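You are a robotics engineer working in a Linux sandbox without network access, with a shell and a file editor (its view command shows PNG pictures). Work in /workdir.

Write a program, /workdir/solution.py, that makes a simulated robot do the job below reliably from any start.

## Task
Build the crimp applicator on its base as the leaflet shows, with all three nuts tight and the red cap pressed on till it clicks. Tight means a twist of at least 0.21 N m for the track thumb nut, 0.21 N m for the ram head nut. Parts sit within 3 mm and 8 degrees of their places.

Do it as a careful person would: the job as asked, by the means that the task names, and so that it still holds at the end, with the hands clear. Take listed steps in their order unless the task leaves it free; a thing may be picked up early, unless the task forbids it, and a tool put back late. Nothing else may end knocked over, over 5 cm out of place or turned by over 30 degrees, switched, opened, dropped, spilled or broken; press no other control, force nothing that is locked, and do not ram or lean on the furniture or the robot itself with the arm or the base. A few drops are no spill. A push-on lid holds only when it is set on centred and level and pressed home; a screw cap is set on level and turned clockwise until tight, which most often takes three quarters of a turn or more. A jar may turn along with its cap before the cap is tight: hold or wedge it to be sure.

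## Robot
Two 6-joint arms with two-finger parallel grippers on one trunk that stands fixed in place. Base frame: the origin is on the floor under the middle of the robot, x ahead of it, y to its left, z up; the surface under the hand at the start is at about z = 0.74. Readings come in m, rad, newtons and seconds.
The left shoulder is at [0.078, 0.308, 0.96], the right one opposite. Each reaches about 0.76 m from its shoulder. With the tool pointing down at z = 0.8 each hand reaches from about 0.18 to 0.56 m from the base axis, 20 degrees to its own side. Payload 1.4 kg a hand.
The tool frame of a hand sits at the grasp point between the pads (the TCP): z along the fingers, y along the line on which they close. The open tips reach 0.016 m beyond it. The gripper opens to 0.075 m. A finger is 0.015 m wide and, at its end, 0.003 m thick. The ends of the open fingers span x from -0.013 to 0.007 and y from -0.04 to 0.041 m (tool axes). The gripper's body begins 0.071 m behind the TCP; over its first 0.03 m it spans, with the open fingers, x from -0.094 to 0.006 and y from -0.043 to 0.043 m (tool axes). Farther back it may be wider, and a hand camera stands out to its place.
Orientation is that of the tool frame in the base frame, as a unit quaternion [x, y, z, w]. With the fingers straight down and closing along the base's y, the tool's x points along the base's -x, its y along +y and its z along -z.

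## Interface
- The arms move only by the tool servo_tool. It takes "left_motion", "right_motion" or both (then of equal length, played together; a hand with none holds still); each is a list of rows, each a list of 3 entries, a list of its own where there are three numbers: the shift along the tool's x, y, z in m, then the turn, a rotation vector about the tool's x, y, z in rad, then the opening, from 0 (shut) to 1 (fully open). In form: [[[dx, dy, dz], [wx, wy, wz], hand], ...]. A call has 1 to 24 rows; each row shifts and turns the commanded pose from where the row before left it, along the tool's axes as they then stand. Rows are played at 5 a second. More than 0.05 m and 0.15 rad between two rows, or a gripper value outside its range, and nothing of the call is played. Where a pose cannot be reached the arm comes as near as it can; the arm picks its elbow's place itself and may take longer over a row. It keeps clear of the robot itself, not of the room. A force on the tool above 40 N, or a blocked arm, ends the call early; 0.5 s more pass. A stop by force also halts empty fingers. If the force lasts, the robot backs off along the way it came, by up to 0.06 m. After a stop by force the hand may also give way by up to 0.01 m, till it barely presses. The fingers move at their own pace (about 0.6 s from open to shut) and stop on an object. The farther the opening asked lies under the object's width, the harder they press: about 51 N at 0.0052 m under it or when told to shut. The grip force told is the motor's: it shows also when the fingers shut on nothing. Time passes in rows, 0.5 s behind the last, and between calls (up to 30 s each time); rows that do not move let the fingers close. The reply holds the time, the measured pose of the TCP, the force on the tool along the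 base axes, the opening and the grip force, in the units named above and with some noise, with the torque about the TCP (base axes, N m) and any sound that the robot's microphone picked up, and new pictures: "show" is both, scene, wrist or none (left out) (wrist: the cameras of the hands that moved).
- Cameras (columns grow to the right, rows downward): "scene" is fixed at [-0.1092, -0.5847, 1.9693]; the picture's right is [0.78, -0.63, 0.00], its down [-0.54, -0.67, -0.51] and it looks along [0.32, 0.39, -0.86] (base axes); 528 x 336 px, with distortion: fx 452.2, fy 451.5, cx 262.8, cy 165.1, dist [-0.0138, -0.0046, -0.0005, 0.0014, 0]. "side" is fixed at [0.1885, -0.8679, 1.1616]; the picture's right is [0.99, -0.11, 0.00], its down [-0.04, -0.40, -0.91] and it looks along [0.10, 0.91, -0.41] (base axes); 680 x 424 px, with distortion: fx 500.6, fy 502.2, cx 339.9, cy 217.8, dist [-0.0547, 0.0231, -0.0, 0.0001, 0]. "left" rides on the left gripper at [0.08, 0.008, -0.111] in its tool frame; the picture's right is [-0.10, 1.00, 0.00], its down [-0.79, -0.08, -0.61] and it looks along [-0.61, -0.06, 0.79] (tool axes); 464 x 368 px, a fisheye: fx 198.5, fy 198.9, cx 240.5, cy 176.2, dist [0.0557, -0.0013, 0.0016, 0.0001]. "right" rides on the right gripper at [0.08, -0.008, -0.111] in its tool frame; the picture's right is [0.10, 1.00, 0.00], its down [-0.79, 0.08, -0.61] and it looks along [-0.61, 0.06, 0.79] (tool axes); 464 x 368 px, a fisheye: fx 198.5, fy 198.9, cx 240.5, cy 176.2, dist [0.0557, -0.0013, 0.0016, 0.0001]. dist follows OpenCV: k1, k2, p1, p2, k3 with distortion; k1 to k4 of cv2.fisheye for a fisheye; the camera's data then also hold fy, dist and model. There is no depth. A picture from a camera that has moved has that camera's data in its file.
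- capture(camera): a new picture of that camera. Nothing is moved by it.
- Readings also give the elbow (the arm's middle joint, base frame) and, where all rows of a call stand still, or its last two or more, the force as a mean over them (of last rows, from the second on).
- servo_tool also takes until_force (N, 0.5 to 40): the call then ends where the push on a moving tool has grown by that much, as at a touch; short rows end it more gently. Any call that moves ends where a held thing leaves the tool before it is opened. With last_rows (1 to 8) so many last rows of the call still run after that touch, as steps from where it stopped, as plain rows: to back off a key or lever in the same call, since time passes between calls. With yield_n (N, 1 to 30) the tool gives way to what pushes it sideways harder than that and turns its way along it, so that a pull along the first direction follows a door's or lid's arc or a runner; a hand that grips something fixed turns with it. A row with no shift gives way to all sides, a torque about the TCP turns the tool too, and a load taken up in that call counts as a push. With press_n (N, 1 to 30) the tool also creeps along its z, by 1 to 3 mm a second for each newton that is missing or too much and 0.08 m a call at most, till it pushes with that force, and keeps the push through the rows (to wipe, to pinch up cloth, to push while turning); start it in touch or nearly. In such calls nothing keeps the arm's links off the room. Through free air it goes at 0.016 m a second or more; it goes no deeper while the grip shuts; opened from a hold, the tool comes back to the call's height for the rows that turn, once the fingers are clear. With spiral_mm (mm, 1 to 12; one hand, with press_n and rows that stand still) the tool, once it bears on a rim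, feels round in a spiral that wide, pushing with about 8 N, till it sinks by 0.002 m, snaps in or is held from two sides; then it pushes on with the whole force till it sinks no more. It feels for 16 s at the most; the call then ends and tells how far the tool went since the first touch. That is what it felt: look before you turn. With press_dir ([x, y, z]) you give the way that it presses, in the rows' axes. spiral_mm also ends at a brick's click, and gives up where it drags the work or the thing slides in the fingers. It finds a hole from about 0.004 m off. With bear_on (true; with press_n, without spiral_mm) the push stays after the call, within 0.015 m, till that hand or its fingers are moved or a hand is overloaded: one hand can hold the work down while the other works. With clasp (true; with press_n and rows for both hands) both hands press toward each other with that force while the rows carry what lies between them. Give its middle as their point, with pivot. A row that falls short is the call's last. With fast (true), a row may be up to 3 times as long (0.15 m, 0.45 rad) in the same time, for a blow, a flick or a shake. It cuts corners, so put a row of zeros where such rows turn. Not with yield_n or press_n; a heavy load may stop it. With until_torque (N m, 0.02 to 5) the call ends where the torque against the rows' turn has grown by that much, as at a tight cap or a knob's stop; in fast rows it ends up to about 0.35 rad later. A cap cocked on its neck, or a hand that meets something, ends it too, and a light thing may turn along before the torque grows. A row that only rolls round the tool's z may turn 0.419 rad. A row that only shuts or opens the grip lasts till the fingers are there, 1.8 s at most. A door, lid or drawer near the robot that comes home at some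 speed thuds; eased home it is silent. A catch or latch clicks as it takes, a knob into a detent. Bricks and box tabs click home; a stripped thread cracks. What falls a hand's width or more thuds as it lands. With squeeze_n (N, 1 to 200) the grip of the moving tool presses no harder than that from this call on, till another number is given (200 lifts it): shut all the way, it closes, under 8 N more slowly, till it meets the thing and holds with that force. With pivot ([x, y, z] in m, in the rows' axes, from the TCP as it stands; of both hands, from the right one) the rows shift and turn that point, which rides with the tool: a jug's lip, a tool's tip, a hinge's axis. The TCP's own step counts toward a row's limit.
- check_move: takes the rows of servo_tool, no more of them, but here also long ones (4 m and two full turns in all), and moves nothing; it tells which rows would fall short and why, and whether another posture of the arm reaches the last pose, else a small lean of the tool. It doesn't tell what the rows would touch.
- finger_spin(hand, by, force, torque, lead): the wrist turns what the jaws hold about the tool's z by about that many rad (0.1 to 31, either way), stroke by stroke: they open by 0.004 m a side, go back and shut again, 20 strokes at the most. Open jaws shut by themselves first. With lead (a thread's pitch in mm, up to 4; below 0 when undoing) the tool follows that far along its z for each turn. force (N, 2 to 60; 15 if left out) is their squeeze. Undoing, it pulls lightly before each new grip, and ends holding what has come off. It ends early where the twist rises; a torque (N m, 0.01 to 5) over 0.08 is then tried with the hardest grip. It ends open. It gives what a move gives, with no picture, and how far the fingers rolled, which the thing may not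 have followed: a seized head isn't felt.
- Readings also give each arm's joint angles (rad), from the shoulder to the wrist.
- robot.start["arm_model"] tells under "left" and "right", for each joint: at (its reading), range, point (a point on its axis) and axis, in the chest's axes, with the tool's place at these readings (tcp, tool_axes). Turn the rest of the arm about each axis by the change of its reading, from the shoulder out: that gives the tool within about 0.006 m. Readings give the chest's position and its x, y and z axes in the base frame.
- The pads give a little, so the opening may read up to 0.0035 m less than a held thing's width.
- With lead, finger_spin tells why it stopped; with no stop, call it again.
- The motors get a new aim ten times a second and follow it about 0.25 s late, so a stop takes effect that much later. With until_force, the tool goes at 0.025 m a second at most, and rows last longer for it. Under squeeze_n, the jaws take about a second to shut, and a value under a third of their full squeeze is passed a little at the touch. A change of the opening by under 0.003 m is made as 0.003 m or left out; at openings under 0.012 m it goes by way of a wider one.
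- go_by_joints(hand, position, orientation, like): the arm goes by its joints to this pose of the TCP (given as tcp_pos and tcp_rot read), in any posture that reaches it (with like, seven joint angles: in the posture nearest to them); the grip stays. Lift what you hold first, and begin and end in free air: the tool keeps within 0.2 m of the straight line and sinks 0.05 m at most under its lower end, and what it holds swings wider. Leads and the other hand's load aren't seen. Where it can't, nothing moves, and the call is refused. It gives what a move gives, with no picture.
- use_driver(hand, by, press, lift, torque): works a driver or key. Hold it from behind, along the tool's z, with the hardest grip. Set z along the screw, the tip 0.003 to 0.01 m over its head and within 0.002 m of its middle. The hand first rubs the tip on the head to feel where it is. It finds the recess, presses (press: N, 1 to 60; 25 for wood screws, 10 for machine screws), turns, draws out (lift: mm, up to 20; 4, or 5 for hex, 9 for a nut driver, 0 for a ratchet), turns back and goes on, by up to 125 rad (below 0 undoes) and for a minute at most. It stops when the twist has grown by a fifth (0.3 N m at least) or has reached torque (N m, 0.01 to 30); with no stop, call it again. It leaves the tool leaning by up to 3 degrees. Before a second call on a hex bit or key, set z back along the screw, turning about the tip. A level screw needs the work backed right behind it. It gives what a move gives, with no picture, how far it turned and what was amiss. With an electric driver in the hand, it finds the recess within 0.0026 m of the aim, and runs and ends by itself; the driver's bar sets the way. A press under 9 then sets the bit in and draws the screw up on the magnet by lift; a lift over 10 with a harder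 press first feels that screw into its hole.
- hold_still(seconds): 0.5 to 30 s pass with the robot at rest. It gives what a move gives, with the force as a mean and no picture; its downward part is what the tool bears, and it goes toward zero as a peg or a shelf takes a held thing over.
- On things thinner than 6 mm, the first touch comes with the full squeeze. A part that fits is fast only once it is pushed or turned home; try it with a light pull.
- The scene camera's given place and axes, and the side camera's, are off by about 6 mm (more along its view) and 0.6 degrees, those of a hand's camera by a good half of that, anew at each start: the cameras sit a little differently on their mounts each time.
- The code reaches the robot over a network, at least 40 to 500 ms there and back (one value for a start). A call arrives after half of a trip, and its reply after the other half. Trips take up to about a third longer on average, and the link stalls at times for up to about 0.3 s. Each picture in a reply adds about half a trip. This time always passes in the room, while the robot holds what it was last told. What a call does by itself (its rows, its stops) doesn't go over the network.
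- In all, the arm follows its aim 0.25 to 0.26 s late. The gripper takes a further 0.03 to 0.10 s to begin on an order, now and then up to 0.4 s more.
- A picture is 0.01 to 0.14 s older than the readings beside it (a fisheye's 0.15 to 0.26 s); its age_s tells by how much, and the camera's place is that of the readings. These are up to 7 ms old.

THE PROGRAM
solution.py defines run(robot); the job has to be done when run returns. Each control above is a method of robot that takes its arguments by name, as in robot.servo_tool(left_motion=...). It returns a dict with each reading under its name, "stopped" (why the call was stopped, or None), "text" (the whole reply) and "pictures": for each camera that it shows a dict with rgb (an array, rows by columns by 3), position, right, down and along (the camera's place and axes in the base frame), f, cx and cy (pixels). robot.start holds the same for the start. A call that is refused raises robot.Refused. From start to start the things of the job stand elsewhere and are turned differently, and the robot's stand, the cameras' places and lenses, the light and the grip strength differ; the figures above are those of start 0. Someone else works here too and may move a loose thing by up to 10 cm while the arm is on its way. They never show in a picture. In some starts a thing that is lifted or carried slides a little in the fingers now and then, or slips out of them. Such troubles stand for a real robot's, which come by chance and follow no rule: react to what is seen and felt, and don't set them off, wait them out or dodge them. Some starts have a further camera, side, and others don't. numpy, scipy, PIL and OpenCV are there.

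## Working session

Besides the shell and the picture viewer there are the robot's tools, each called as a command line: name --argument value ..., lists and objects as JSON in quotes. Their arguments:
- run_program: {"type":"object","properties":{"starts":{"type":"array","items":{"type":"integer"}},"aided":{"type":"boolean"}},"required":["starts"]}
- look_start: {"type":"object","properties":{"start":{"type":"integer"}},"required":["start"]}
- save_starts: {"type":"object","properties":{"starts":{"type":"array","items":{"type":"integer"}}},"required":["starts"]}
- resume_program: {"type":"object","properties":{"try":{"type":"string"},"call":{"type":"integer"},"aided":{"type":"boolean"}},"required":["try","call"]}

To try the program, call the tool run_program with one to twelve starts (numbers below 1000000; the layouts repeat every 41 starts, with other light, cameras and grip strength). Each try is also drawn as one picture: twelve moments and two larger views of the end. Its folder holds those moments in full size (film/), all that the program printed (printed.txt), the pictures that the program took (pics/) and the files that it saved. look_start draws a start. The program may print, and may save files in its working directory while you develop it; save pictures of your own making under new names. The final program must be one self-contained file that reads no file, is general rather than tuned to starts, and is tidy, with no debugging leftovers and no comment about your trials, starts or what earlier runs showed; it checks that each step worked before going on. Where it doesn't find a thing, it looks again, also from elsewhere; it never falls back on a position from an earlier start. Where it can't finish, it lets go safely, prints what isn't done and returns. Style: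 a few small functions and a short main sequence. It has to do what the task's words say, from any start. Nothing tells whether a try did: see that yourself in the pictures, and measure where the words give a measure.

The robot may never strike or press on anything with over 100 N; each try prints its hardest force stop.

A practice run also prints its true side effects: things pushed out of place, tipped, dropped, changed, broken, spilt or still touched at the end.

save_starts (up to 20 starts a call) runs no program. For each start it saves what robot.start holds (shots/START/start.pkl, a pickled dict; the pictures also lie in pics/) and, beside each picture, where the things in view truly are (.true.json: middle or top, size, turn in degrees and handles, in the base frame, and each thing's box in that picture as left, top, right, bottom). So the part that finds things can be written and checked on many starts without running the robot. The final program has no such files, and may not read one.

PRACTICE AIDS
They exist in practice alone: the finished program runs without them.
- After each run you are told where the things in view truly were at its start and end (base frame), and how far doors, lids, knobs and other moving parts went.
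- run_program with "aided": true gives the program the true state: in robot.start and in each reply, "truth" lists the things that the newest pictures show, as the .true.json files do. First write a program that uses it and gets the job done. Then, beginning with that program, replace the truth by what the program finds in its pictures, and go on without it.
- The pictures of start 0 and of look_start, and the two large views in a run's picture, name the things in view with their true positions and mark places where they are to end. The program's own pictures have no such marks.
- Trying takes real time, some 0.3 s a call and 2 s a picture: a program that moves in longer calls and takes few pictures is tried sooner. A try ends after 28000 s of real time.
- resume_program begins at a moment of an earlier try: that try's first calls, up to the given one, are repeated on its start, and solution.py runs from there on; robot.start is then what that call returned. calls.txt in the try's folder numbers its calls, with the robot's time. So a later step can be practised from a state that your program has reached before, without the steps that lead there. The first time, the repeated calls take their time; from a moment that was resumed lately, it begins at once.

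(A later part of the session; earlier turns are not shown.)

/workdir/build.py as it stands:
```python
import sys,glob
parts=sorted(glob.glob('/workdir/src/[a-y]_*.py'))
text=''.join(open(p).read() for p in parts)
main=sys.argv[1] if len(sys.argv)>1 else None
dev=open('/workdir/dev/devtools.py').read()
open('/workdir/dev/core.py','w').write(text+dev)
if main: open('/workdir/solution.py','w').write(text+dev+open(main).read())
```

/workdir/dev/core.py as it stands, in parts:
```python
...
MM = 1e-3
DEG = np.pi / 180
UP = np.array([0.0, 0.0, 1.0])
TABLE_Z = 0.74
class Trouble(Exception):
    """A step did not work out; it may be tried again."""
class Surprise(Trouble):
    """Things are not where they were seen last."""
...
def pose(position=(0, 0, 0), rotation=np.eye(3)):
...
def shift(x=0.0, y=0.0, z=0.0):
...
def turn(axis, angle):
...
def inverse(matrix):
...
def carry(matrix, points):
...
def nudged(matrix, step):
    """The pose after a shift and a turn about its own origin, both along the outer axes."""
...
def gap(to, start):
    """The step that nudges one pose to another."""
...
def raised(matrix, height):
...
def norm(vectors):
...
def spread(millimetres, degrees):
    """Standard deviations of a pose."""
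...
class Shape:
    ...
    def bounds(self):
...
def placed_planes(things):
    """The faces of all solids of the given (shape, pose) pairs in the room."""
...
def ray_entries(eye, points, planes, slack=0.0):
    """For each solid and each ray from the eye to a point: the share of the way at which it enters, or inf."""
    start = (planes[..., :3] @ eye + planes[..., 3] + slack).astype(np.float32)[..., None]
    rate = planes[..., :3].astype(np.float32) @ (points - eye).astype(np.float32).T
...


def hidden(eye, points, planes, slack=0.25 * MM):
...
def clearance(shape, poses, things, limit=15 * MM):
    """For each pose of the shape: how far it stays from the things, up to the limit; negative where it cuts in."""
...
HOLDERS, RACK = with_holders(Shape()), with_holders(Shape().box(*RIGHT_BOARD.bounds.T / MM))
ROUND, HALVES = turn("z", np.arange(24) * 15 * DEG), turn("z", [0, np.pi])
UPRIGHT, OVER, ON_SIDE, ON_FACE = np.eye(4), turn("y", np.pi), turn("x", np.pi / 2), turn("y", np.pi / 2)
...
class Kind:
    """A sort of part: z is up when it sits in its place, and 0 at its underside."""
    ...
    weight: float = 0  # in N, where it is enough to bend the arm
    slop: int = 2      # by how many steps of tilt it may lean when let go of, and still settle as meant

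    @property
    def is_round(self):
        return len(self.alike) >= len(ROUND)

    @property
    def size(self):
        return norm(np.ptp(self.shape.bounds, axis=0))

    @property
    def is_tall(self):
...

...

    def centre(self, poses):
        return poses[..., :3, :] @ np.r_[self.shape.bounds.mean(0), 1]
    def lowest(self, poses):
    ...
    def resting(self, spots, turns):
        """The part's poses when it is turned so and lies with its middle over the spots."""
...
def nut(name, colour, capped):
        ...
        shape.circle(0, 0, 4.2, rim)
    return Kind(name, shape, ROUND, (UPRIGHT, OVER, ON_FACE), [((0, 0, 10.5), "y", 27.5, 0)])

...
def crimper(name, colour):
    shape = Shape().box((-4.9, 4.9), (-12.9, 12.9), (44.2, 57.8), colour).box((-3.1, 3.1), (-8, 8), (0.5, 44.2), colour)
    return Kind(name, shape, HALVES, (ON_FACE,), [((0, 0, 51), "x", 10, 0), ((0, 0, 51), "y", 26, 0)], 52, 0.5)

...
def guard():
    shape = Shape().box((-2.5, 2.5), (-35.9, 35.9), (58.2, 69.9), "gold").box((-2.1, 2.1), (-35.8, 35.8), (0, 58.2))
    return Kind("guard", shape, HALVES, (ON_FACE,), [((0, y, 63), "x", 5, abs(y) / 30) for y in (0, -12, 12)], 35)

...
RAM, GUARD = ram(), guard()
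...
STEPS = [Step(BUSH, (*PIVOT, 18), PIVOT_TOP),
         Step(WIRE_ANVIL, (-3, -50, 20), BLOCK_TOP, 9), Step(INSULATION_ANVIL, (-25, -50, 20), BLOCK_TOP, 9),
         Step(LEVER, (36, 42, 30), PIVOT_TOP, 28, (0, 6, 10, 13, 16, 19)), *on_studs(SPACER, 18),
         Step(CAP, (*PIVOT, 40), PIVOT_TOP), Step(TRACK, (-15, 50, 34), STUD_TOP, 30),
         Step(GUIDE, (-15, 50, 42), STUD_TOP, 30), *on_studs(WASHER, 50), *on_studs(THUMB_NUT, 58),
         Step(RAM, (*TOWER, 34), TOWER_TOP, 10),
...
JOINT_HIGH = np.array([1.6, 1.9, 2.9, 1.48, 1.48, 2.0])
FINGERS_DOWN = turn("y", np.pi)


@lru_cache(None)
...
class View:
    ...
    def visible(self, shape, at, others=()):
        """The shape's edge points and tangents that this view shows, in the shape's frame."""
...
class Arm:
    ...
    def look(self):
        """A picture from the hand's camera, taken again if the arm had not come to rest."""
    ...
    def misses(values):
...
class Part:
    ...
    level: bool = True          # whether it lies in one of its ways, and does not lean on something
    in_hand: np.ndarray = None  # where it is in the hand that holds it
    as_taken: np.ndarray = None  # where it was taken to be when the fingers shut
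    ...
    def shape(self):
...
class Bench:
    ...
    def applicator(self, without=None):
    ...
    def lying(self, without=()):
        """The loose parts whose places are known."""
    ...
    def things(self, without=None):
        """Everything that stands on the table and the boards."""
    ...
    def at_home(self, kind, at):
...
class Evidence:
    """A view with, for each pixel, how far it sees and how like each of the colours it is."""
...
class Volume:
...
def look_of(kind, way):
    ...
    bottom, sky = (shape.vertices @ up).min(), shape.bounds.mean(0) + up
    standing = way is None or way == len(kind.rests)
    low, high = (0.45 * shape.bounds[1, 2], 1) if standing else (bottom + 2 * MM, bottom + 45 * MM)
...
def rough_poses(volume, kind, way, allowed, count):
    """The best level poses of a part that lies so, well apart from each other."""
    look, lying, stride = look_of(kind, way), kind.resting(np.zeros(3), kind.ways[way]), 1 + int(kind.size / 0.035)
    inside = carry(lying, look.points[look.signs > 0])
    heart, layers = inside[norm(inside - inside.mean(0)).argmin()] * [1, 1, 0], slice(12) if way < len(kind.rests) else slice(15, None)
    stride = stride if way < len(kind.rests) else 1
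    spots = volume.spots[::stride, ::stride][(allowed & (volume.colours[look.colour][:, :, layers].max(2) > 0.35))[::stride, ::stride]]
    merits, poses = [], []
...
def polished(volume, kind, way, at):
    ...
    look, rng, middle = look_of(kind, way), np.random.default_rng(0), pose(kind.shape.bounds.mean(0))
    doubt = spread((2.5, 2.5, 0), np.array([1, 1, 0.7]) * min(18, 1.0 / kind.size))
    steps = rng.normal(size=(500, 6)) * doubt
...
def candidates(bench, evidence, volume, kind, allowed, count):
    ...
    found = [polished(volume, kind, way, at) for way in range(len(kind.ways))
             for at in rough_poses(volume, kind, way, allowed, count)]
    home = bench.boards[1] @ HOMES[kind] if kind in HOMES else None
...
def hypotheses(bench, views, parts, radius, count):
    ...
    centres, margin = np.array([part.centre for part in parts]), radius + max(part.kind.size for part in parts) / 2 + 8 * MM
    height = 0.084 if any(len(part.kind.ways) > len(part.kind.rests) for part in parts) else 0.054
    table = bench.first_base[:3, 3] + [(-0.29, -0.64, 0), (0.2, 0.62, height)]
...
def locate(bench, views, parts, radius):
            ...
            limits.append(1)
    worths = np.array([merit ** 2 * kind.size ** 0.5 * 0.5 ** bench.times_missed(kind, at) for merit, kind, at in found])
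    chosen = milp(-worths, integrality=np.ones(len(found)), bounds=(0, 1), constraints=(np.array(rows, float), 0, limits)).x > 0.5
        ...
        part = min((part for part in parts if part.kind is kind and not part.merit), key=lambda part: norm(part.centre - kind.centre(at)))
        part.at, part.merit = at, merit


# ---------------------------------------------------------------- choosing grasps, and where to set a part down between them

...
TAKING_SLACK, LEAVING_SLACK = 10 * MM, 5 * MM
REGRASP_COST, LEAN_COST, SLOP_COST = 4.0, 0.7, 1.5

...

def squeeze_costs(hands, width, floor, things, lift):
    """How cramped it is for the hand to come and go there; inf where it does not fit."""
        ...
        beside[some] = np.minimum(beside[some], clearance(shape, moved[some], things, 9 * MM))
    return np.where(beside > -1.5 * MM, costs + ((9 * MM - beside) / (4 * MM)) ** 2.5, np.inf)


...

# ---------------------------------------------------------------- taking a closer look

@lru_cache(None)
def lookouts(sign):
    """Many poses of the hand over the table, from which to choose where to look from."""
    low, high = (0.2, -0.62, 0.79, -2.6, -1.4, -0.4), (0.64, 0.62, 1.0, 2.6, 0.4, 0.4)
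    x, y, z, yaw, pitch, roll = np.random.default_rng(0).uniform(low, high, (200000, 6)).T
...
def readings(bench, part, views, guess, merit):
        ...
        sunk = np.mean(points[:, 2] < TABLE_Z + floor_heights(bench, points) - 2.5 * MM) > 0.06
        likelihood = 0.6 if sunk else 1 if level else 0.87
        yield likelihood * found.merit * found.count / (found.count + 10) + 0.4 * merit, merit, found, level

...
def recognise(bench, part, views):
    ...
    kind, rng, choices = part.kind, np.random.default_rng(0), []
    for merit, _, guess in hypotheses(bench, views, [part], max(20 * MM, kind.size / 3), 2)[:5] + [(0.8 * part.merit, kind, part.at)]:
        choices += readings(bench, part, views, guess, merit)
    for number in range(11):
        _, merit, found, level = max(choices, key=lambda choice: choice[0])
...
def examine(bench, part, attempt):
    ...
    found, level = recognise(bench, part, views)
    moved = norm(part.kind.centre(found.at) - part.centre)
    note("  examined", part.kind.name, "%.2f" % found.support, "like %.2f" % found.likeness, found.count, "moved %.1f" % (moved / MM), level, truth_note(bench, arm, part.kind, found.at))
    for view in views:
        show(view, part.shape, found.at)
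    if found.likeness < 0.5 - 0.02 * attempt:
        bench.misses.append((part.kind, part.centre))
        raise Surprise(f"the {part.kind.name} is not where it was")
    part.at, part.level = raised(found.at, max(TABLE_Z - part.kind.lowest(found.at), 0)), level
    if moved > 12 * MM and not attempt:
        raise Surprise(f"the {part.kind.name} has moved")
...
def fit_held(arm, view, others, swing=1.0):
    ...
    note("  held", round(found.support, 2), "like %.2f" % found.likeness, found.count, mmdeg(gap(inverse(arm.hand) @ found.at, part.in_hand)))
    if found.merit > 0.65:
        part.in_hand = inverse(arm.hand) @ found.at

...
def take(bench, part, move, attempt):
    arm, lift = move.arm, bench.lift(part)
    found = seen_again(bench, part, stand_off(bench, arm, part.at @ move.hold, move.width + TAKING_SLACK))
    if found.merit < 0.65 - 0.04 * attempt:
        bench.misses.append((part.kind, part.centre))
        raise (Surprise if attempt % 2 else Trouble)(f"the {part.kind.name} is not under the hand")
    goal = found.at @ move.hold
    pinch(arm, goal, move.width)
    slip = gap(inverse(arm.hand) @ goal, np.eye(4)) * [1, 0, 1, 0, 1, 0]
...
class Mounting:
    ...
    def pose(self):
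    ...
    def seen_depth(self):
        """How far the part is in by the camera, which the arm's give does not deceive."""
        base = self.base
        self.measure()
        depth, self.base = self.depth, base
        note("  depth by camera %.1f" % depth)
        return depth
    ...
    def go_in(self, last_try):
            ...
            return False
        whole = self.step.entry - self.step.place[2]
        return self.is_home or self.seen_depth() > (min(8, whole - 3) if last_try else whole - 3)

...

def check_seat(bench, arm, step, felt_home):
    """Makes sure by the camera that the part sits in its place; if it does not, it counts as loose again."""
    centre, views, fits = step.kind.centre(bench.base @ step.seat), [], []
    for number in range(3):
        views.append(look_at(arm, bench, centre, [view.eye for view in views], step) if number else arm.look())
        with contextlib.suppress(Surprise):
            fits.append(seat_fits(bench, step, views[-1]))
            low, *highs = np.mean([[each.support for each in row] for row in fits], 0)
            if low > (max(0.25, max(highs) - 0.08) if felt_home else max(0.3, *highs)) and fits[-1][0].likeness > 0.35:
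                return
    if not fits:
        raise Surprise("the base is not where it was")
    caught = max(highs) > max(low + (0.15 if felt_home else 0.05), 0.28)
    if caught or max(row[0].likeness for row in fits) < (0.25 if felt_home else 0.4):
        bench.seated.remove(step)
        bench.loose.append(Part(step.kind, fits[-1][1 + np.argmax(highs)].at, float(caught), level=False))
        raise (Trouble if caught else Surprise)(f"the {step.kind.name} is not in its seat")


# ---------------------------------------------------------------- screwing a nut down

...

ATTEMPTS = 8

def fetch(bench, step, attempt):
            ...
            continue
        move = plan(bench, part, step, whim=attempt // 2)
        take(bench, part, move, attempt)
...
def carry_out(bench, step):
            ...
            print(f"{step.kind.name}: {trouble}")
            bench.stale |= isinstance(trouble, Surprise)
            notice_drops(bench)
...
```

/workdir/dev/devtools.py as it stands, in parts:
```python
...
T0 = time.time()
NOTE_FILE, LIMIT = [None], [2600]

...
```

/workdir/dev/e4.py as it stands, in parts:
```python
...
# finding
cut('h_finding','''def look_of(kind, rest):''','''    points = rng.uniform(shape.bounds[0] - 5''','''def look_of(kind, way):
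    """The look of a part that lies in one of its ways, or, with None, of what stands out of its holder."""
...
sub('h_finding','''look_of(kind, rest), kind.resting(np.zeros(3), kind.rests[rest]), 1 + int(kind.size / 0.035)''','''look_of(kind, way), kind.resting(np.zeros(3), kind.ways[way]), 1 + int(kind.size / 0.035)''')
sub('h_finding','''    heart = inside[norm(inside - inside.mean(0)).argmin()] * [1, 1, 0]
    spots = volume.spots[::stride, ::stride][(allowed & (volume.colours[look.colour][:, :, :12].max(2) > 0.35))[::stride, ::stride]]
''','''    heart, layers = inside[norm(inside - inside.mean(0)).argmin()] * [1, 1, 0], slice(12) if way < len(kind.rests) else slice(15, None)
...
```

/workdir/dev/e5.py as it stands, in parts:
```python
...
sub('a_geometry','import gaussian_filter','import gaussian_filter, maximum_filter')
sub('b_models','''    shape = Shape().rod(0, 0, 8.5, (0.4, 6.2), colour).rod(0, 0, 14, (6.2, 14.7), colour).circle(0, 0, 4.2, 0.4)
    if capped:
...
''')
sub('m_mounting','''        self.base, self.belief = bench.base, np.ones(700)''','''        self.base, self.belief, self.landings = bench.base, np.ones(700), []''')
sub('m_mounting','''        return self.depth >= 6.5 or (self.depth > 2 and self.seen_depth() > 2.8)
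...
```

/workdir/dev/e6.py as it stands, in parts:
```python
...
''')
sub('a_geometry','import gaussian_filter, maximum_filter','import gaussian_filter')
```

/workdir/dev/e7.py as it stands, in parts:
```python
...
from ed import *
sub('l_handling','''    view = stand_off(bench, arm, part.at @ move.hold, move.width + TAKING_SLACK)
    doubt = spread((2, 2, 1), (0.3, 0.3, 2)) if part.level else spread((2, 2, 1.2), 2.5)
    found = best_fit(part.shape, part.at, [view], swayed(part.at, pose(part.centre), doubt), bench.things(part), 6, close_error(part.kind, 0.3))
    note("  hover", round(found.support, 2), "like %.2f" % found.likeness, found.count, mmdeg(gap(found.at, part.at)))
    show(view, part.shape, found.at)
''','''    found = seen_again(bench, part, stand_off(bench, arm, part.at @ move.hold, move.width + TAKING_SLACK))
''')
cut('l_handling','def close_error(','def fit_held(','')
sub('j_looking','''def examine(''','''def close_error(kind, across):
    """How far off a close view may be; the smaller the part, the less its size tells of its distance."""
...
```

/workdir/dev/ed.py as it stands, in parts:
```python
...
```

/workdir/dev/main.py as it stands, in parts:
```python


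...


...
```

```bash
cd /workdir; cat > dev/e10.py <<'EOF'
from ed import *
# rays from several eyes
sub('a_geometry','''    """For each solid and each ray from the eye to a point: the share of the way at which it enters, or inf."""
    start = (planes[..., :3] @ eye + planes[..., 3] + slack).astype(np.float32)[..., None]''',
'''    """For each solid and each ray from the eye (or eyes) to a point: the share of the way at which it enters, or inf."""
    start = (planes[..., :3] @ np.atleast_2d(eye).T + planes[..., 3:] + slack).astype(np.float32)''')
# ways
sub('b_models','''    slop: int = 2      # by how many steps of tilt it may lean when let go of, and still settle as meant
''','''    slop: int = 2      # by how many steps of tilt it may lean when let go of, and still settle as meant
    odd: tuple = ()    # further ways in which it may be found, but is never set down
''')
cut('b_models','''    @property
    def ways(self):''','''    def centre(self''','''    @property
    def ways(self):
        return *self.rests, *self.odd

    def stands(self, way):
        """Whether this one of its ways has a tall part on its narrow end."""
        return self.is_tall and self.ways[way] is UPRIGHT

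''')
sub('b_models','''(UPRIGHT, OVER, ON_FACE), [((0, 0, 10.5), "y", 27.5, 0)])''','''(UPRIGHT, OVER, ON_FACE), [((0, 0, 10.5), "y", 27.5, 0)], odd=(turn("y", 47.5 * DEG),))''')
sub('b_models','''((0, 0, 51), "y", 26, 0)], 52, 0.5)''','''((0, 0, 51), "y", 26, 0)], 52, 0.5, odd=(UPRIGHT,))''')
sub('b_models','''    return Kind("guard", shape, HALVES, (ON_FACE,), [((0, y, 63), "x", 5, abs(y) / 30) for y in (0, -12, 12)], 35)''',
'''    pinches = [((0, y, 63), "x", 5, abs(y) / 30) for y in (0, -12, 12)]
    return Kind("guard", shape, HALVES, (ON_FACE,), pinches, 35, odd=(UPRIGHT,))''')
sub('h_finding','standing = way is None or way == len(kind.rests)','standing = way is None or kind.stands(way)')
sub('h_finding','''    look, lying, stride = look_of(kind, way), kind.resting(np.zeros(3), kind.ways[way]), 1 + int(kind.size / 0.035)
''','''    look, lying = look_of(kind, way), kind.resting(np.zeros(3), kind.ways[way])
    stride, layers = (1, slice(15, None)) if kind.stands(way) else (1 + int(kind.size / 0.035), slice(12))
''')
sub('h_finding','''    heart, layers = inside[norm(inside - inside.mean(0)).argmin()] * [1, 1, 0], slice(12) if way < len(kind.rests) else slice(15, None)
    stride = stride if way < len(kind.rests) else 1
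''','''    heart = inside[norm(inside - inside.mean(0)).argmin()] * [1, 1, 0]
''')
sub('h_finding','any(len(part.kind.ways) > len(part.kind.rests) for part in parts)','any(part.kind.stands(-1) for part in parts)')
sub('h_finding','0.5 ** bench.times_missed','0.65 ** bench.times_missed')
# blind grasps
sub('c_hand','FINGERS_DOWN = turn("y", np.pi)\n','FINGERS_DOWN = turn("y", np.pi)\nCAMERA = np.array([80, 0, -111]) * MM\n')
sub('i_planning','''    return np.where(beside > -1.5 * MM, costs + ((9 * MM - beside) / (4 * MM)) ** 2.5, np.inf)
''','''    costs = np.where(beside > -1.5 * MM, costs + ((9 * MM - beside) / (4 * MM)) ** 2.5, np.inf)
    costs[np.isfinite(costs)] += BLIND_COST * blindness(hands[np.isfinite(costs)], things)
    return costs
''')
sub('i_planning','''def squeeze_costs(''','''def blindness(hands, things):
    """How much the things hide from the camera what is between the fingers, there and a little way back."""
    targets = np.array([(8, y, 2) for y in (-9, 0, 9)] * 2) * MM
    eyes = CAMERA - np.repeat([0, BACK_OFF[-1]], 3)[:, None] * UP
    eyes, targets = (carry(hands, points).reshape(-1, 3) for points in (eyes, targets))
    return hidden(eyes, targets, placed_planes(things)).reshape(-1, 6).mean(1)


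def squeeze_costs(''')
sub('i_planning','REGRASP_COST, LEAN_COST, SLOP_COST = 4.0, 0.7, 1.5','REGRASP_COST, LEAN_COST, SLOP_COST, BLIND_COST = 4.0, 0.7, 1.5, 6.0')
# phantoms
sub('j_looking','''        likelihood = 0.6 if sunk else 1 if level else 0.87
''','''        things = [] if bench.at_home(kind, found.at) else bench.things(part)[3:4] + bench.applicator()
        sunk = sunk or clearance(kind.shape, found.at[None], things)[0] < -3.5 * MM
        likelihood = 0.6 if sunk else 1 if level else 0.87
''')
sub('j_looking','''likelihood * found.merit * found.count / (found.count + 10) + 0.4 * merit''','''likelihood * found.merit * min(found.count / WELL_SEEN, 1) + 0.4 * merit''')
sub('j_looking','''taking a closer look

''','''taking a closer look

WELL_SEEN = 110  # so many edge points two close views show of the smallest part


''')
sub('j_looking','''    if found.likeness < 0.5 - 0.02 * attempt:
''','''    if found.likeness * min(found.count / WELL_SEEN, 1) < max(0.5 - 0.02 * attempt, 0.4):
''')
sub('j_looking','''    part.at, part.level = raised(found.at, max(TABLE_Z - part.kind.lowest(found.at), 0)), level
''','''    part.at = raised(found.at, max(TABLE_Z - part.kind.lowest(found.at), 0))
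    part.level, part.sure = level, found.likeness > 0.58
''')
sub('g_bench','''    in_hand: np.ndarray = None  #''','''    sure: bool = False          # whether the last close look left no doubt about it
    in_hand: np.ndarray = None  #''')
sub('l_handling','''    found = seen_again(bench, part, stand_off(bench, arm, part.at @ move.hold, move.width + TAKING_SLACK))
    if found.merit < 0.65 - 0.04 * attempt:
        bench.misses.append((part.kind, part.centre))
        raise (Surprise if attempt % 2 else Trouble)(f"the {part.kind.name} is not under the hand")
    goal = found.at @ move.hold
''','''    view = stand_off(bench, arm, part.at @ move.hold, move.width + TAKING_SLACK)
    if len(view.visible(part.shape, part.at, bench.things(part))[0]) > WELL_SEEN / 4:
        found = seen_again(bench, part, view)
        if found.merit < max(0.65 - 0.04 * attempt, 0.4):
            bench.misses += [] if part.sure else [(part.kind, part.centre)]
            raise Trouble(f"the {part.kind.name} is not under the hand")
        part.at = found.at
    goal = part.at @ move.hold
''')
sub('l_handling','''    if found.merit > 0.65:
''','''    if found.merit > 0.65 and found.count > 15:
''')
# mounting
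sub('m_mounting','''        base = self.base
        self.measure()
''','''        base = self.base
        with contextlib.suppress(Surprise):
            self.measure()
''')
sub('m_mounting','''        whole = self.step.entry - self.step.place[2]
        return self.is_home or self.seen_depth() > (min(8, whole - 3) if last_try else whole - 3)''',
'''        enough = self.step.entry - self.step.place[2] - 3
        leans = self.spin[2, 2] ** 2 < 0.995
        return self.is_home or self.seen_depth() > (min(8.5, enough) if last_try or leans else enough)''')
cut('m_mounting','''def check_seat(''',None,'''def check_seat(bench, arm, step, felt_home):
    """Makes sure by the camera that the part sits in its place; if it does not, it counts as loose again."""
    centre, views, fits = step.kind.centre(bench.base @ step.seat), [], []
    for number in range(4):
        views.append(look_at(arm, bench, centre, [view.eye for view in views], step) if number else arm.look())
        with contextlib.suppress(Surprise):
            row = seat_fits(bench, step, views[-1])
            if row[0].count > 15:
                fits.append(row)
                low, *highs = np.mean([[each.support * (each.count > 15) for each in row] for row in fits], 0)
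                if low > (max(0.25, max(highs) - 0.08) if felt_home else max(0.3, *highs)) and row[0].likeness > 0.35:
                    return
    if not fits:
        raise Surprise("the base is not where it was")
    caught = max(highs) > max(low + (0.15 if felt_home else 0.05), 0.28)
    if caught or max(row[0].likeness for row in fits) < (0.25 if felt_home else 0.4):
        bench.seated.remove(step)
        bench.loose.append(Part(step.kind, fits[-1][1 + np.argmax(highs)].at, float(caught), level=False))
        raise (Trouble if caught else Surprise)(f"the {step.kind.name} is not in its seat")
''')
sub('p_job','ATTEMPTS = 8','ATTEMPTS = 14')
sub('p_job','bench.stale |= isinstance(trouble, Surprise)','bench.stale |= isinstance(trouble, Surprise) or attempt % 3 == 2')
sub('p_job','whim=attempt // 2)','whim=min(attempt // 2, 3))')
EOF
cd dev && python e10.py && cd .. && python build.py dev/main.py && cat > dev/t37.py <<'EOF'
import sys; sys.path.insert(0,'/workdir/dev')
import core
from core import *
class Rb: start=pickle.load(open('/workdir/shots/37/start.pkl','rb')); Refused=Exception
def cps(run): return {l.split()[2]:int(l.split()[3]) for l in open(f'/workdir/runs/{run}/log.txt') if 'CHECKPOINT' in l}
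def after(run,k,n):
    c=cps(run)[str(k)]; return [d for d in recorded(run) if d['call']>c][:n]
if __name__=='__main__':
    run='045_start26'; bench=restore(Rb,f'runs/{run}/cp_18.pkl'); part=bench.loose[0]
    R=after(run,18,17); views=[as_view(d) for d in R[:2]]
    t=time.time(); f,level=recognise(bench,part,views); print(time.time()-t,f.support,f.likeness,level,carry(inverse(bench.base),part.kind.centre(f.at)))
    ims=[closeup(v,part.kind.centre(f.at),0.03,[(part.shape,f.at)],300) for v in views]
    locate(bench,[as_view(d) for d in R[3:]],[part],0.34); note_parts(bench)
    part.at,part.level=f.at,level
    try: plan(bench,part,STEPS[19])
    except Trouble as e: print(e)
    save('v/a.png',np.hstack(ims))
    for run,k in (('045_start30',2),('045_start33',1)):
        bench=restore(Rb,f'runs/{run}/cp_{k}.pkl'); step=STEPS[k+1]; part=[p for p in bench.loose if p.kind is step.kind][0]
        views=[as_view(d) for d in after(run,k,2)]
        f,level=recognise(bench,part,views); part.at,part.level=f.at,level
        t=time.time(); plan(bench,part,step); print(time.time()-t)
EOF
OMP_NUM_THREADS=1 python dev/t37.py
```

```text
   3   choices 42 [(1.14, 0.34, 0.63, 'L', 47), (1.14, 0.34, 0.62, 'L', 47), (1.13, 0.34, 0.63, 'L', 47), (1.13, 0.34, 0.62, 'L', 47)]
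2.3871514797210693 0.340847720278306 0.6294290353586008 True [-0.06 -0.43  0.01]
   8 parts head nut 0.54 [-60,-420] t174
   9 plan head nut share 0.0 lean 0 3.8 [('right', 0, 1, -52.5, 0, [0.51, -0.08, 0.86], [0.0, 0.0, 1.0])]
  10   choices 6 [(1.47, 0.61, 0.81, 'f', 30), (1.28, 0.52, 0.73, 'f', 30), (0.86, 0.22, 0.42, 'L', 0), (0.81, 0.23, 0.49, 'f', 5)]
  11 plan feed lever share 0.6 lean 10 22.0 [('left', 0, 0, -7.5, 0, [0.42, -0.01, 0.74], [0.0, 0.0, 1.0]), ('right', 2, 3, -45.0, 0, [0.62, -0.01, 0.77], [0.2, 0.0, 1.0])]
  12 plan feed lever share 0.6 lean 13 16.6 [('left', 0, 0, -7.5, 0, [0.43, -0.03, 0.74], [0.0, 0.0, 1.0]), ('left', 0, 3, 127.5, 0, [0.62, -0.01, 0.77], [0.2, 0.0, 1.0])]
  13 plan feed lever share 0.6 lean 16 13.2 [('left', 0, 0, -7.5, 0, [0.43, -0.01, 0.74], [0.0, 0.0, 1.0]), ('left', 4, 0, 22.5, 0, [0.62, -0.01, 0.77], [0.3, 0.0, 1.0])]
4.23244047164917
  15   choices 12 [(1.6, 0.62, 0.71, 'L', 0), (1.59, 0.61, 0.71, 'L', 0), (1.4, 0.57, 0.71, 'f', 0), (1.37, 0.57, 0.7, 'f', 0)]
  17 plan insulation anvil share 0.0 lean 0 11.5 [('right', 1, 3, 7.5, 0, [0.39, -0.22, 0.75], [0.0, 0.0, 1.0]), ('right', 0, 1, -15.0, 0, [0.51, -0.04, 0.76], [0.0, 0.0, 1.0])]
1.0784165859222412
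```

```bash
cd /workdir; cat > dev/t38.py <<'EOF'
from t37 import *
run='044_start58'; bench=restore(Rb,f'runs/{run}/cp_12.pkl'); part=[p for p in bench.loose if p.kind is RAM][0]
R=after(run,12,60)
print([(i,d['side'][0]) for i,d in enumerate(R)][:5], part.merit)
# final true fit
k=2+17*3
first=part.at
locate(bench,[as_view(d) for d in R[k-16:k-2]],[part],0.34)
f,level=recognise(bench,part,[as_view(d) for d in R[k-2:k]]); true=f.at; print(f.likeness, carry(inverse(bench.base),RAM.centre(true)), true[:3,:3].round(2))
pickle.dump(true,open('v/ramtrue.pkl','wb'))
ims=[]
for j in range(3):
    sv=[as_view(d) for d in R[3+17*j:17+17*j]]
    part.at=first
    H=hypotheses(bench,sv,[part],0.34,5)
    print([(round(float(m),2),int(norm(carry(at,RAM.shape.bounds)-carry(true,RAM.shape.bounds)).max()*1000)) for m,_,at in H])
    screens = bench.applicator() + [(HOLDERS, bench.boards[1])] + bench.lying([part])
    ev=[Evidence(bench,v,screens) for v in sv]; c=RAM.centre(true)
    vol=Volume(bench,ev,np.r_[c[:2]-0.12,TABLE_Z],np.r_[c[:2]+0.12,TABLE_Z+0.084])
    print(' true merit',[ (vol.merits(look_of(RAM,w),true[None]).round(2), vol.merits(look_of(RAM,w),vol.dropped(look_of(RAM,w),true[None])).round(2)) for w in range(3)])
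    for w in range(2):
        print(' rough',w,[(int(norm(carry(at,RAM.shape.bounds)-carry(true,RAM.shape.bounds)).max()*1000), round(float(vol.merits(look_of(RAM,w),at[None])[0]),2)) for at in rough_poses(vol,RAM,w,np.ones(vol.size[:2],bool),20)])
for i in (0,1,17,18,34,35,51,52): ims.append(closeup(as_view(R[i]),RAM.centre(true),0.08,[(RAM.shape,true)],300))
save('v/a.png',tiles(ims,4))
EOF
cd dev; ln -sfn /workdir/runs runs 2>/dev/null; cd ..; rm -f dev/runs; PYTHONPATH=dev OMP_NUM_THREADS=1 python dev/t38.py
```

```text
Traceback (most recent call last):
  File "/workdir/dev/t38.py", line 1, in <module>
    from t37 import *
  File "/workdir/dev/t37.py", line 2, in <module>
    import core
  File "/workdir/dev/core.py", line 8, in <module>
    import cv2
ModuleNotFoundError: No module named 'cv2'
```

View /workdir/v/a.png

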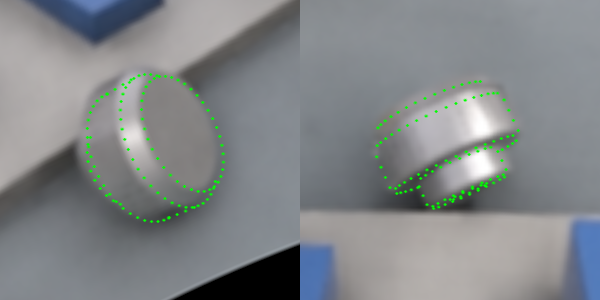

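```bash
cd /workdir; OMP_NUM_THREADS=1 python dev/t38.py
```

```text
[(0, 'r'), (1, 'r'), (2, 'l'), (3, 'l'), (4, 'l')] 0.5321341
  11   choices 42 [(1.17, 0.45, 0.67, 'f', 78), (1.17, 0.45, 0.67, 'f', 78), (1.17, 0.45, 0.67, 'f', 78), (1.06, 0.34, 0.65, 'f', 79)]
0.672985012248411 [-0.04 -0.13  0.02] [[ 0.6   0.09 -0.8 ]
 [-0.79  0.22 -0.57]
 [ 0.13  0.97  0.2 ]]
[(0.61, 82), (0.61, 134), (0.57, 97), (0.49, 141), (0.48, 130), (0.47, 130), (0.46, 138), (0.46, 141), (0.41, 147), (0.38, 26), (0.38, 315), (0.37, 92), (0.36, 149), (0.35, 264), (0.32, 260)]
 true merit [(array([0.65], dtype=float32), array([0.65], dtype=float32)), (array([0.48], dtype=float32), array([0.2], dtype=float32)), (array([0.16], dtype=float32), array([0.17], dtype=float32))]
 rough 0 [(142, 0.41), (14, 0.35), (150, 0.33), (22, 0.28), (146, 0.27), (43, 0.27), (136, 0.26), (144, 0.26), (93, 0.26), (133, 0.25), (133, 0.24), (141, 0.24), (127, 0.23), (258, 0.23), (132, 0.23), (69, 0.22), (159, 0.22), (124, 0.22), (103, 0.22), (110, 0.22)]
 rough 1 [(137, 0.41), (138, 0.36), (124, 0.33), (127, 0.31), (132, 0.3), (140, 0.28), (154, 0.28), (141, 0.28), (144, 0.28), (101, 0.27), (132, 0.26), (139, 0.26), (148, 0.25), (144, 0.25), (136, 0.25), (69, 0.25), (79, 0.24), (105, 0.24), (145, 0.23), (134, 0.23)]
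[(0.61, 133), (0.56, 82), (0.53, 93), (0.47, 141), (0.46, 130), (0.44, 143), (0.44, 135), (0.43, 23), (0.4, 151), (0.37, 149), (0.37, 147), (0.36, 95), (0.35, 292), (0.34, 307), (0.34, 97)]
 true merit [(array([0.64], dtype=float32), array([0.64], dtype=float32)), (array([0.49], dtype=float32), array([0.21], dtype=float32)), (array([0.16], dtype=float32), array([0.17], dtype=float32))]
 rough 0 [(142, 0.39), (150, 0.33), (14, 0.32), (146, 0.27), (93, 0.27), (138, 0.27), (22, 0.27), (128, 0.26), (43, 0.25), (122, 0.24), (132, 0.24), (165, 0.24), (253, 0.24), (140, 0.23), (268, 0.23), (69, 0.23), (133, 0.22), (137, 0.22), (103, 0.22), (139, 0.22)]
 rough 1 [(137, 0.42), (138, 0.37), (124, 0.35), (127, 0.31), (132, 0.28), (141, 0.28), (132, 0.28), (142, 0.27), (101, 0.26), (144, 0.26), (140, 0.26), (144, 0.26), (105, 0.26), (133, 0.25), (69, 0.25), (106, 0.25), (154, 0.24), (84, 0.24), (229, 0.24), (100, 0.23)]
[(0.65, 133), (0.59, 82), (0.54, 95), (0.49, 130), (0.48, 142), (0.48, 130), (0.48, 137), (0.42, 152), (0.42, 151), (0.39, 28), (0.37, 99), (0.37, 95), (0.35, 95), (0.35, 99), (0.34, 75)]
 true merit [(array([0.66], dtype=float32), array([0.66], dtype=float32)), (array([0.5], dtype=float32), array([0.22], dtype=float32)), (array([0.17], dtype=float32), array([0.19], dtype=float32))]
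 rough 0 [(142, 0.4), (150, 0.33), (14, 0.31), (138, 0.28), (22, 0.28), (43, 0.26), (132, 0.26), (93, 0.25), (144, 0.25), (133, 0.25), (137, 0.25), (151, 0.25), (159, 0.24), (132, 0.24), (137, 0.23), (122, 0.23), (40, 0.23), (165, 0.22), (136, 0.22), (263, 0.22)]
 rough 1 [(137, 0.42), (124, 0.36), (145, 0.32), (127, 0.32), (140, 0.3), (132, 0.28), (152, 0.28), (69, 0.27), (138, 0.27), (105, 0.27), (154, 0.27), (144, 0.26), (140, 0.26), (137, 0.25), (139, 0.25), (84, 0.25), (142, 0.23), (105, 0.23), (133, 0.23), (105, 0.23)]
```

View /workdir/v/a.png

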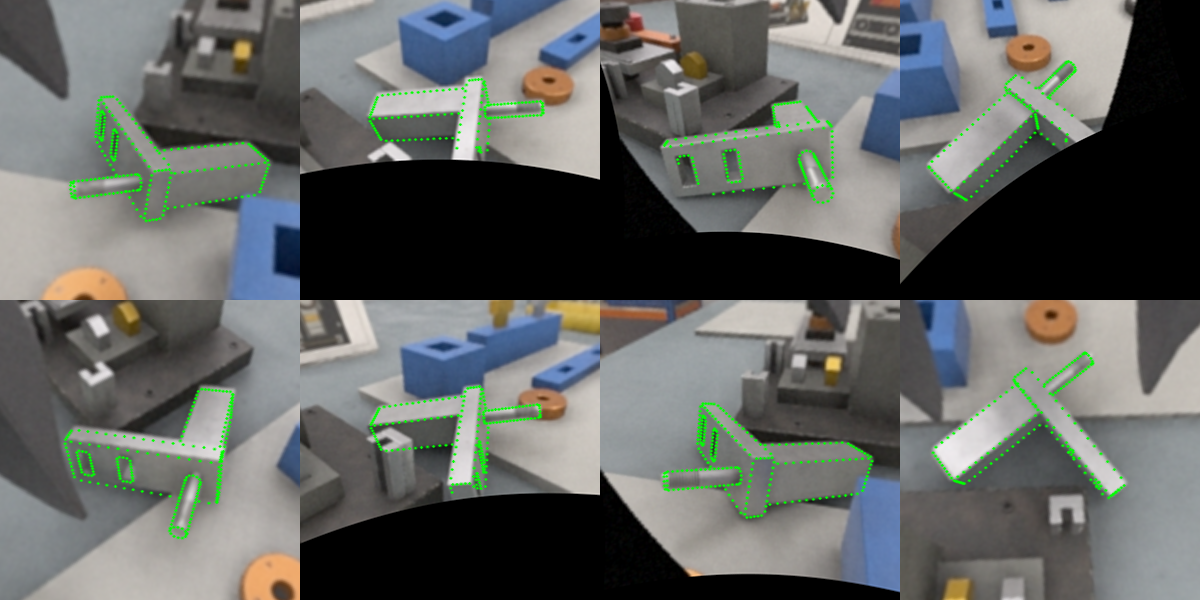

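```bash
cd /workdir; cat > dev/t39.py <<'EOF'
from t37 import *
run='044_start58'; bench=restore(Rb,f'runs/{run}/cp_12.pkl'); part=[p for p in bench.loose if p.kind is RAM][0]
R=after(run,12,60); true=pickle.load(open('v/ramtrue.pkl','rb'))
def pol(volume, kind, way, at, N, gens, shrink, seed, hp=15, sx=2.5, keep=25):
    look, rng, middle = look_of(kind, way), np.random.default_rng(seed), pose(kind.shape.bounds.mean(0))
    doubt = spread((sx, sx, 0), np.array([1, 1, 0.7]) * min(18, 1.0 / kind.size))
    steps = rng.normal(size=(N*5//3, 6)) * doubt
    for number in range(gens):
        steps[30::3, 3:5] = 0
        leaning = nudged(nudged(at @ middle, steps * [1, 1, 1, 0, 0, 1]), steps * [0, 0, 0, 1, 1, 0])
        poses = volume.dropped(look, leaning @ inverse(middle))
        merits = volume.merits(look, poses)
        best = np.argsort(hp * kind.centre(poses)[:, 2] - merits)[:keep]
        steps = np.tile(steps[best], (N//keep, 1))
        steps[keep:] += rng.normal(size=(N-keep, 6)) * doubt * 0.5 * shrink**number
    return merits[best[0]], poses[best[0]]
err=lambda at:int(norm(carry(at,RAM.shape.bounds)-carry(true,RAM.shape.bounds)).max()*1000)
vols=[]
for sv in [R[3+17*j:17+17*j] for j in range(2)]+[R[0:2],R[17:19]]:
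    screens = bench.applicator() + [(HOLDERS, bench.boards[1])] + bench.lying([part])
    ev=[Evidence(bench,as_view(v),screens) for v in sv]; c=RAM.centre(true)
    vol=Volume(bench,ev,np.r_[c[:2]-0.12,TABLE_Z],np.r_[c[:2]+0.12,TABLE_Z+0.054])
    rs=rough_poses(vol,RAM,0,np.ones(vol.size[:2],bool),8); at=min(rs,key=err); vols.append((vol,at))
    print([err(r) for r in rs], vol.merits(look_of(RAM,0),true[None]), mmdeg(gap(true@pose(RAM.shape.bounds.mean(0)),at@pose(RAM.shape.bounds.mean(0)))))
for cfg in ((300,5,0.707,15,2.5),(300,5,0.707,5,2.5),(300,5,0.707,15,4),(900,5,0.707,15,2.5),(900,8,0.8,15,2.5),(900,8,0.8,5,3.5),(600,8,0.8,5,3.5)):
    t=time.time(); print(cfg,[[ '%d:%d'%(m*100,err(a)) for m,a in (pol(vol,RAM,0,at,*cfg[:3],s,*cfg[3:]) for s in range(3))] for vol,at in vols],'%.2f'%((time.time()-t)/12))
EOF
OMP_NUM_THREADS=1 python dev/t39.py
```

```text
[142, 14, 150, 22, 146, 43, 136, 144] [0.65] [ -2.83  -3.95   3.52 -10.59   2.11   2.33]
[142, 150, 14, 146, 93, 138, 22, 128] [0.64] [ -2.83  -3.95   3.52 -10.59   2.11   2.33]
[161, 29, 88, 26, 116, 148, 171, 47] [0.3] [-15.63  15.25   3.52 -10.59   2.11   2.33]
[40, 220, 76, 52, 213, 130, 146, 157] [0.42] [ -3.24  16.57   3.52 -10.88  -0.68 -27.27]
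(300, 5, 0.707, 15, 2.5) [['68:4', '67:4', '71:4'], ['69:11', '72:1', '70:11'], ['32:25', '35:24', '36:26'], ['36:27', '39:24', '38:22']] 0.02
(300, 5, 0.707, 5, 2.5) [['68:14', '70:4', '69:17'], ['69:14', '68:12', '69:19'], ['35:25', '36:25', '35:24'], ['38:35', '39:35', '38:24']] 0.02
(300, 5, 0.707, 15, 4) [['63:2', '64:2', '71:4'], ['68:9', '69:2', '69:4'], ['32:25', '35:24', '34:26'], ['38:30', '36:27', '40:32']] 0.02
(900, 5, 0.707, 15, 2.5) [['69:2', '71:4', '72:2'], ['72:2', '71:3', '70:2'], ['33:24', '33:24', '33:24'], ['37:26', '40:24', '41:23']] 0.06
(900, 8, 0.8, 15, 2.5) [['73:4', '72:2', '71:2'], ['73:3', '73:2', '73:4'], ['34:24', '35:23', '34:24'], ['44:24', '41:23', '43:23']] 0.09
(900, 8, 0.8, 5, 3.5) [['71:16', '73:2', '71:3'], ['70:11', '73:3', '73:3'], ['36:25', '35:24', '36:25'], ['42:23', '40:32', '45:19']] 0.09
(600, 8, 0.8, 5, 3.5) [['71:2', '72:4', '71:2'], ['73:3', '72:3', '72:3'], ['35:25', '36:24', '35:25'], ['41:22', '40:22', '41:23']] 0.06
```

```bash
cd /workdir; cat > dev/e11.py <<'EOF'
from ed import *
cut('h_finding','''    doubt = spread((2.5, 2.5, 0), np.array([1, 1, 0.7])''','''    return merits[best[0]], poses[best[0]]''','''    across, brood, rounds, shrink = (3.5, 30, 8, 0.8) if kind is RAM else (2.5, 12, 5, 0.7)
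    doubt = spread((across, across, 0), np.array([1, 1, 0.7]) * min(18, 1.0 / kind.size))
    steps = rng.normal(size=(42 * brood, 6)) * doubt
    for number in range(rounds):
        steps[30::3, 3:5] = 0
        leaning = nudged(nudged(at @ middle, steps * [1, 1, 1, 0, 0, 1]), steps * [0, 0, 0, 1, 1, 0])
        poses = volume.dropped(look, leaning @ inverse(middle))
        merits = volume.merits(look, poses)
        best = np.argsort(15 * kind.centre(poses)[:, 2] - merits)[:25]
        steps = np.tile(steps[best], (brood, 1))
        steps[25:] += rng.normal(size=steps[25:].shape) * doubt * 0.5 * shrink ** number
''')
sub('h_finding','rough_poses(volume, kind, way, allowed, count)]','rough_poses(volume, kind, way, allowed, count * (1 + (kind is RAM)))]')
sub('h_finding','''        part.at, part.merit = at, merit
''','''        part.at, part.merit = at, merit
        part.rivals = [(worth, there) for worth, other, there in found
                       if other is kind and there is not at and norm(kind.centre(there) - part.centre) < kind.size / 2][:5]
''')
sub('g_bench','''    sure: bool = False ''','''    rivals: tuple = ()          # merits and poses of the other ways in which a survey could read it there
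    sure: bool = False ''')
sub('j_looking','''    for merit, _, guess in hypotheses(bench, views, [part], max(20 * MM, kind.size / 3), 2)[:5] + [(0.8 * part.merit, kind, part.at)]:
        choices += readings(bench, part, views, guess, merit)
''','''    for merit, _, guess in hypotheses(bench, views, [part], max(20 * MM, kind.size / 3), 2)[:5]:
        choices += readings(bench, part, views, guess, merit)
    for merit, guess in [(part.merit, part.at), *part.rivals]:
        choices += readings(bench, part, views, guess, 0.8 * merit)
''')
sub('j_looking','''    moved = norm(part.kind.centre(found.at) - part.centre)
''','''    moved = min(norm(part.kind.centre(found.at) - part.kind.centre(at)) for _, at in [(0, part.at), *part.rivals])
''')
sub('j_looking','''    part.level, part.sure = level, found.likeness > 0.58
''','''    part.level, part.sure, part.rivals = level, found.likeness > 0.58, ()
''')
EOF
cd dev && python e11.py && cd .. && python build.py dev/main.py && cat > dev/t38.py <<'EOF'
from t37 import *
run='044_start58'; bench=restore(Rb,f'runs/{run}/cp_12.pkl'); part=[p for p in bench.loose if p.kind is RAM][0]
R=after(run,12,60); true=pickle.load(open('v/ramtrue.pkl','rb')); first=part.at
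err=lambda at:int(norm(carry(at,RAM.shape.bounds)-carry(true,RAM.shape.bounds)).max()*1000)
for j in range(3):
    for dx in (0,0.003):
        part.at=shift(dx,dx)@first; t=time.time()
        locate(bench,[as_view(d) for d in R[3+17*j:17+17*j]],[part],0.34)
        print(part.merit,err(part.at),[(round(float(m),2),err(a)) for m,a in part.rivals],time.time()-t)
        f,level=recognise(bench,part,[as_view(d) for d in R[17*j:17*j+2]]); print('   ->',err(f.at),f.likeness,time.time()-t)
EOF
OMP_NUM_THREADS=1 python dev/t38.py | grep -v choices
```

```text
0.6711511 9 [(0.66, 78), (0.64, 134), (0.63, 134), (0.61, 82), (0.61, 134)] 9.025362730026245
   -> 1 0.6433412205532688 13.505350589752197
0.7123017 3 [(0.65, 134), (0.64, 133), (0.61, 82), (0.61, 82), (0.57, 96)] 8.71060824394226
   -> 1 0.6435631169077686 12.985021591186523
0.7017388 12 [(0.66, 78), (0.66, 78), (0.63, 133), (0.61, 133), (0.61, 134)] 8.98358416557312
   -> 0 0.7036435091042821 11.5355224609375
0.7266862 3 [(0.67, 78), (0.65, 78), (0.62, 133), (0.61, 133), (0.56, 93)] 9.047249794006348
   -> 0 0.7043059143839003 11.449695587158203
0.7450111 3 [(0.74, 3), (0.67, 133), (0.64, 134), (0.63, 80), (0.61, 82)] 9.034721612930298
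   -> 1 0.6786038367104191 13.48974609375
0.75175893 2 [(0.68, 134), (0.67, 134), (0.65, 77), (0.6, 82), (0.55, 95)] 9.29057002067566
   -> 2 0.6807183562435051 14.289370775222778
```

```bash
cd /workdir; sed -i 's/LIMIT = \[None\], \[2600\]/LIMIT = [None], [4200]/' dev/devtools.py; grep -n "LIMIT =" dev/devtools.py; python build.py dev/main.py
```

```text
6:NOTE_FILE, LIMIT = [None], [4200]
```

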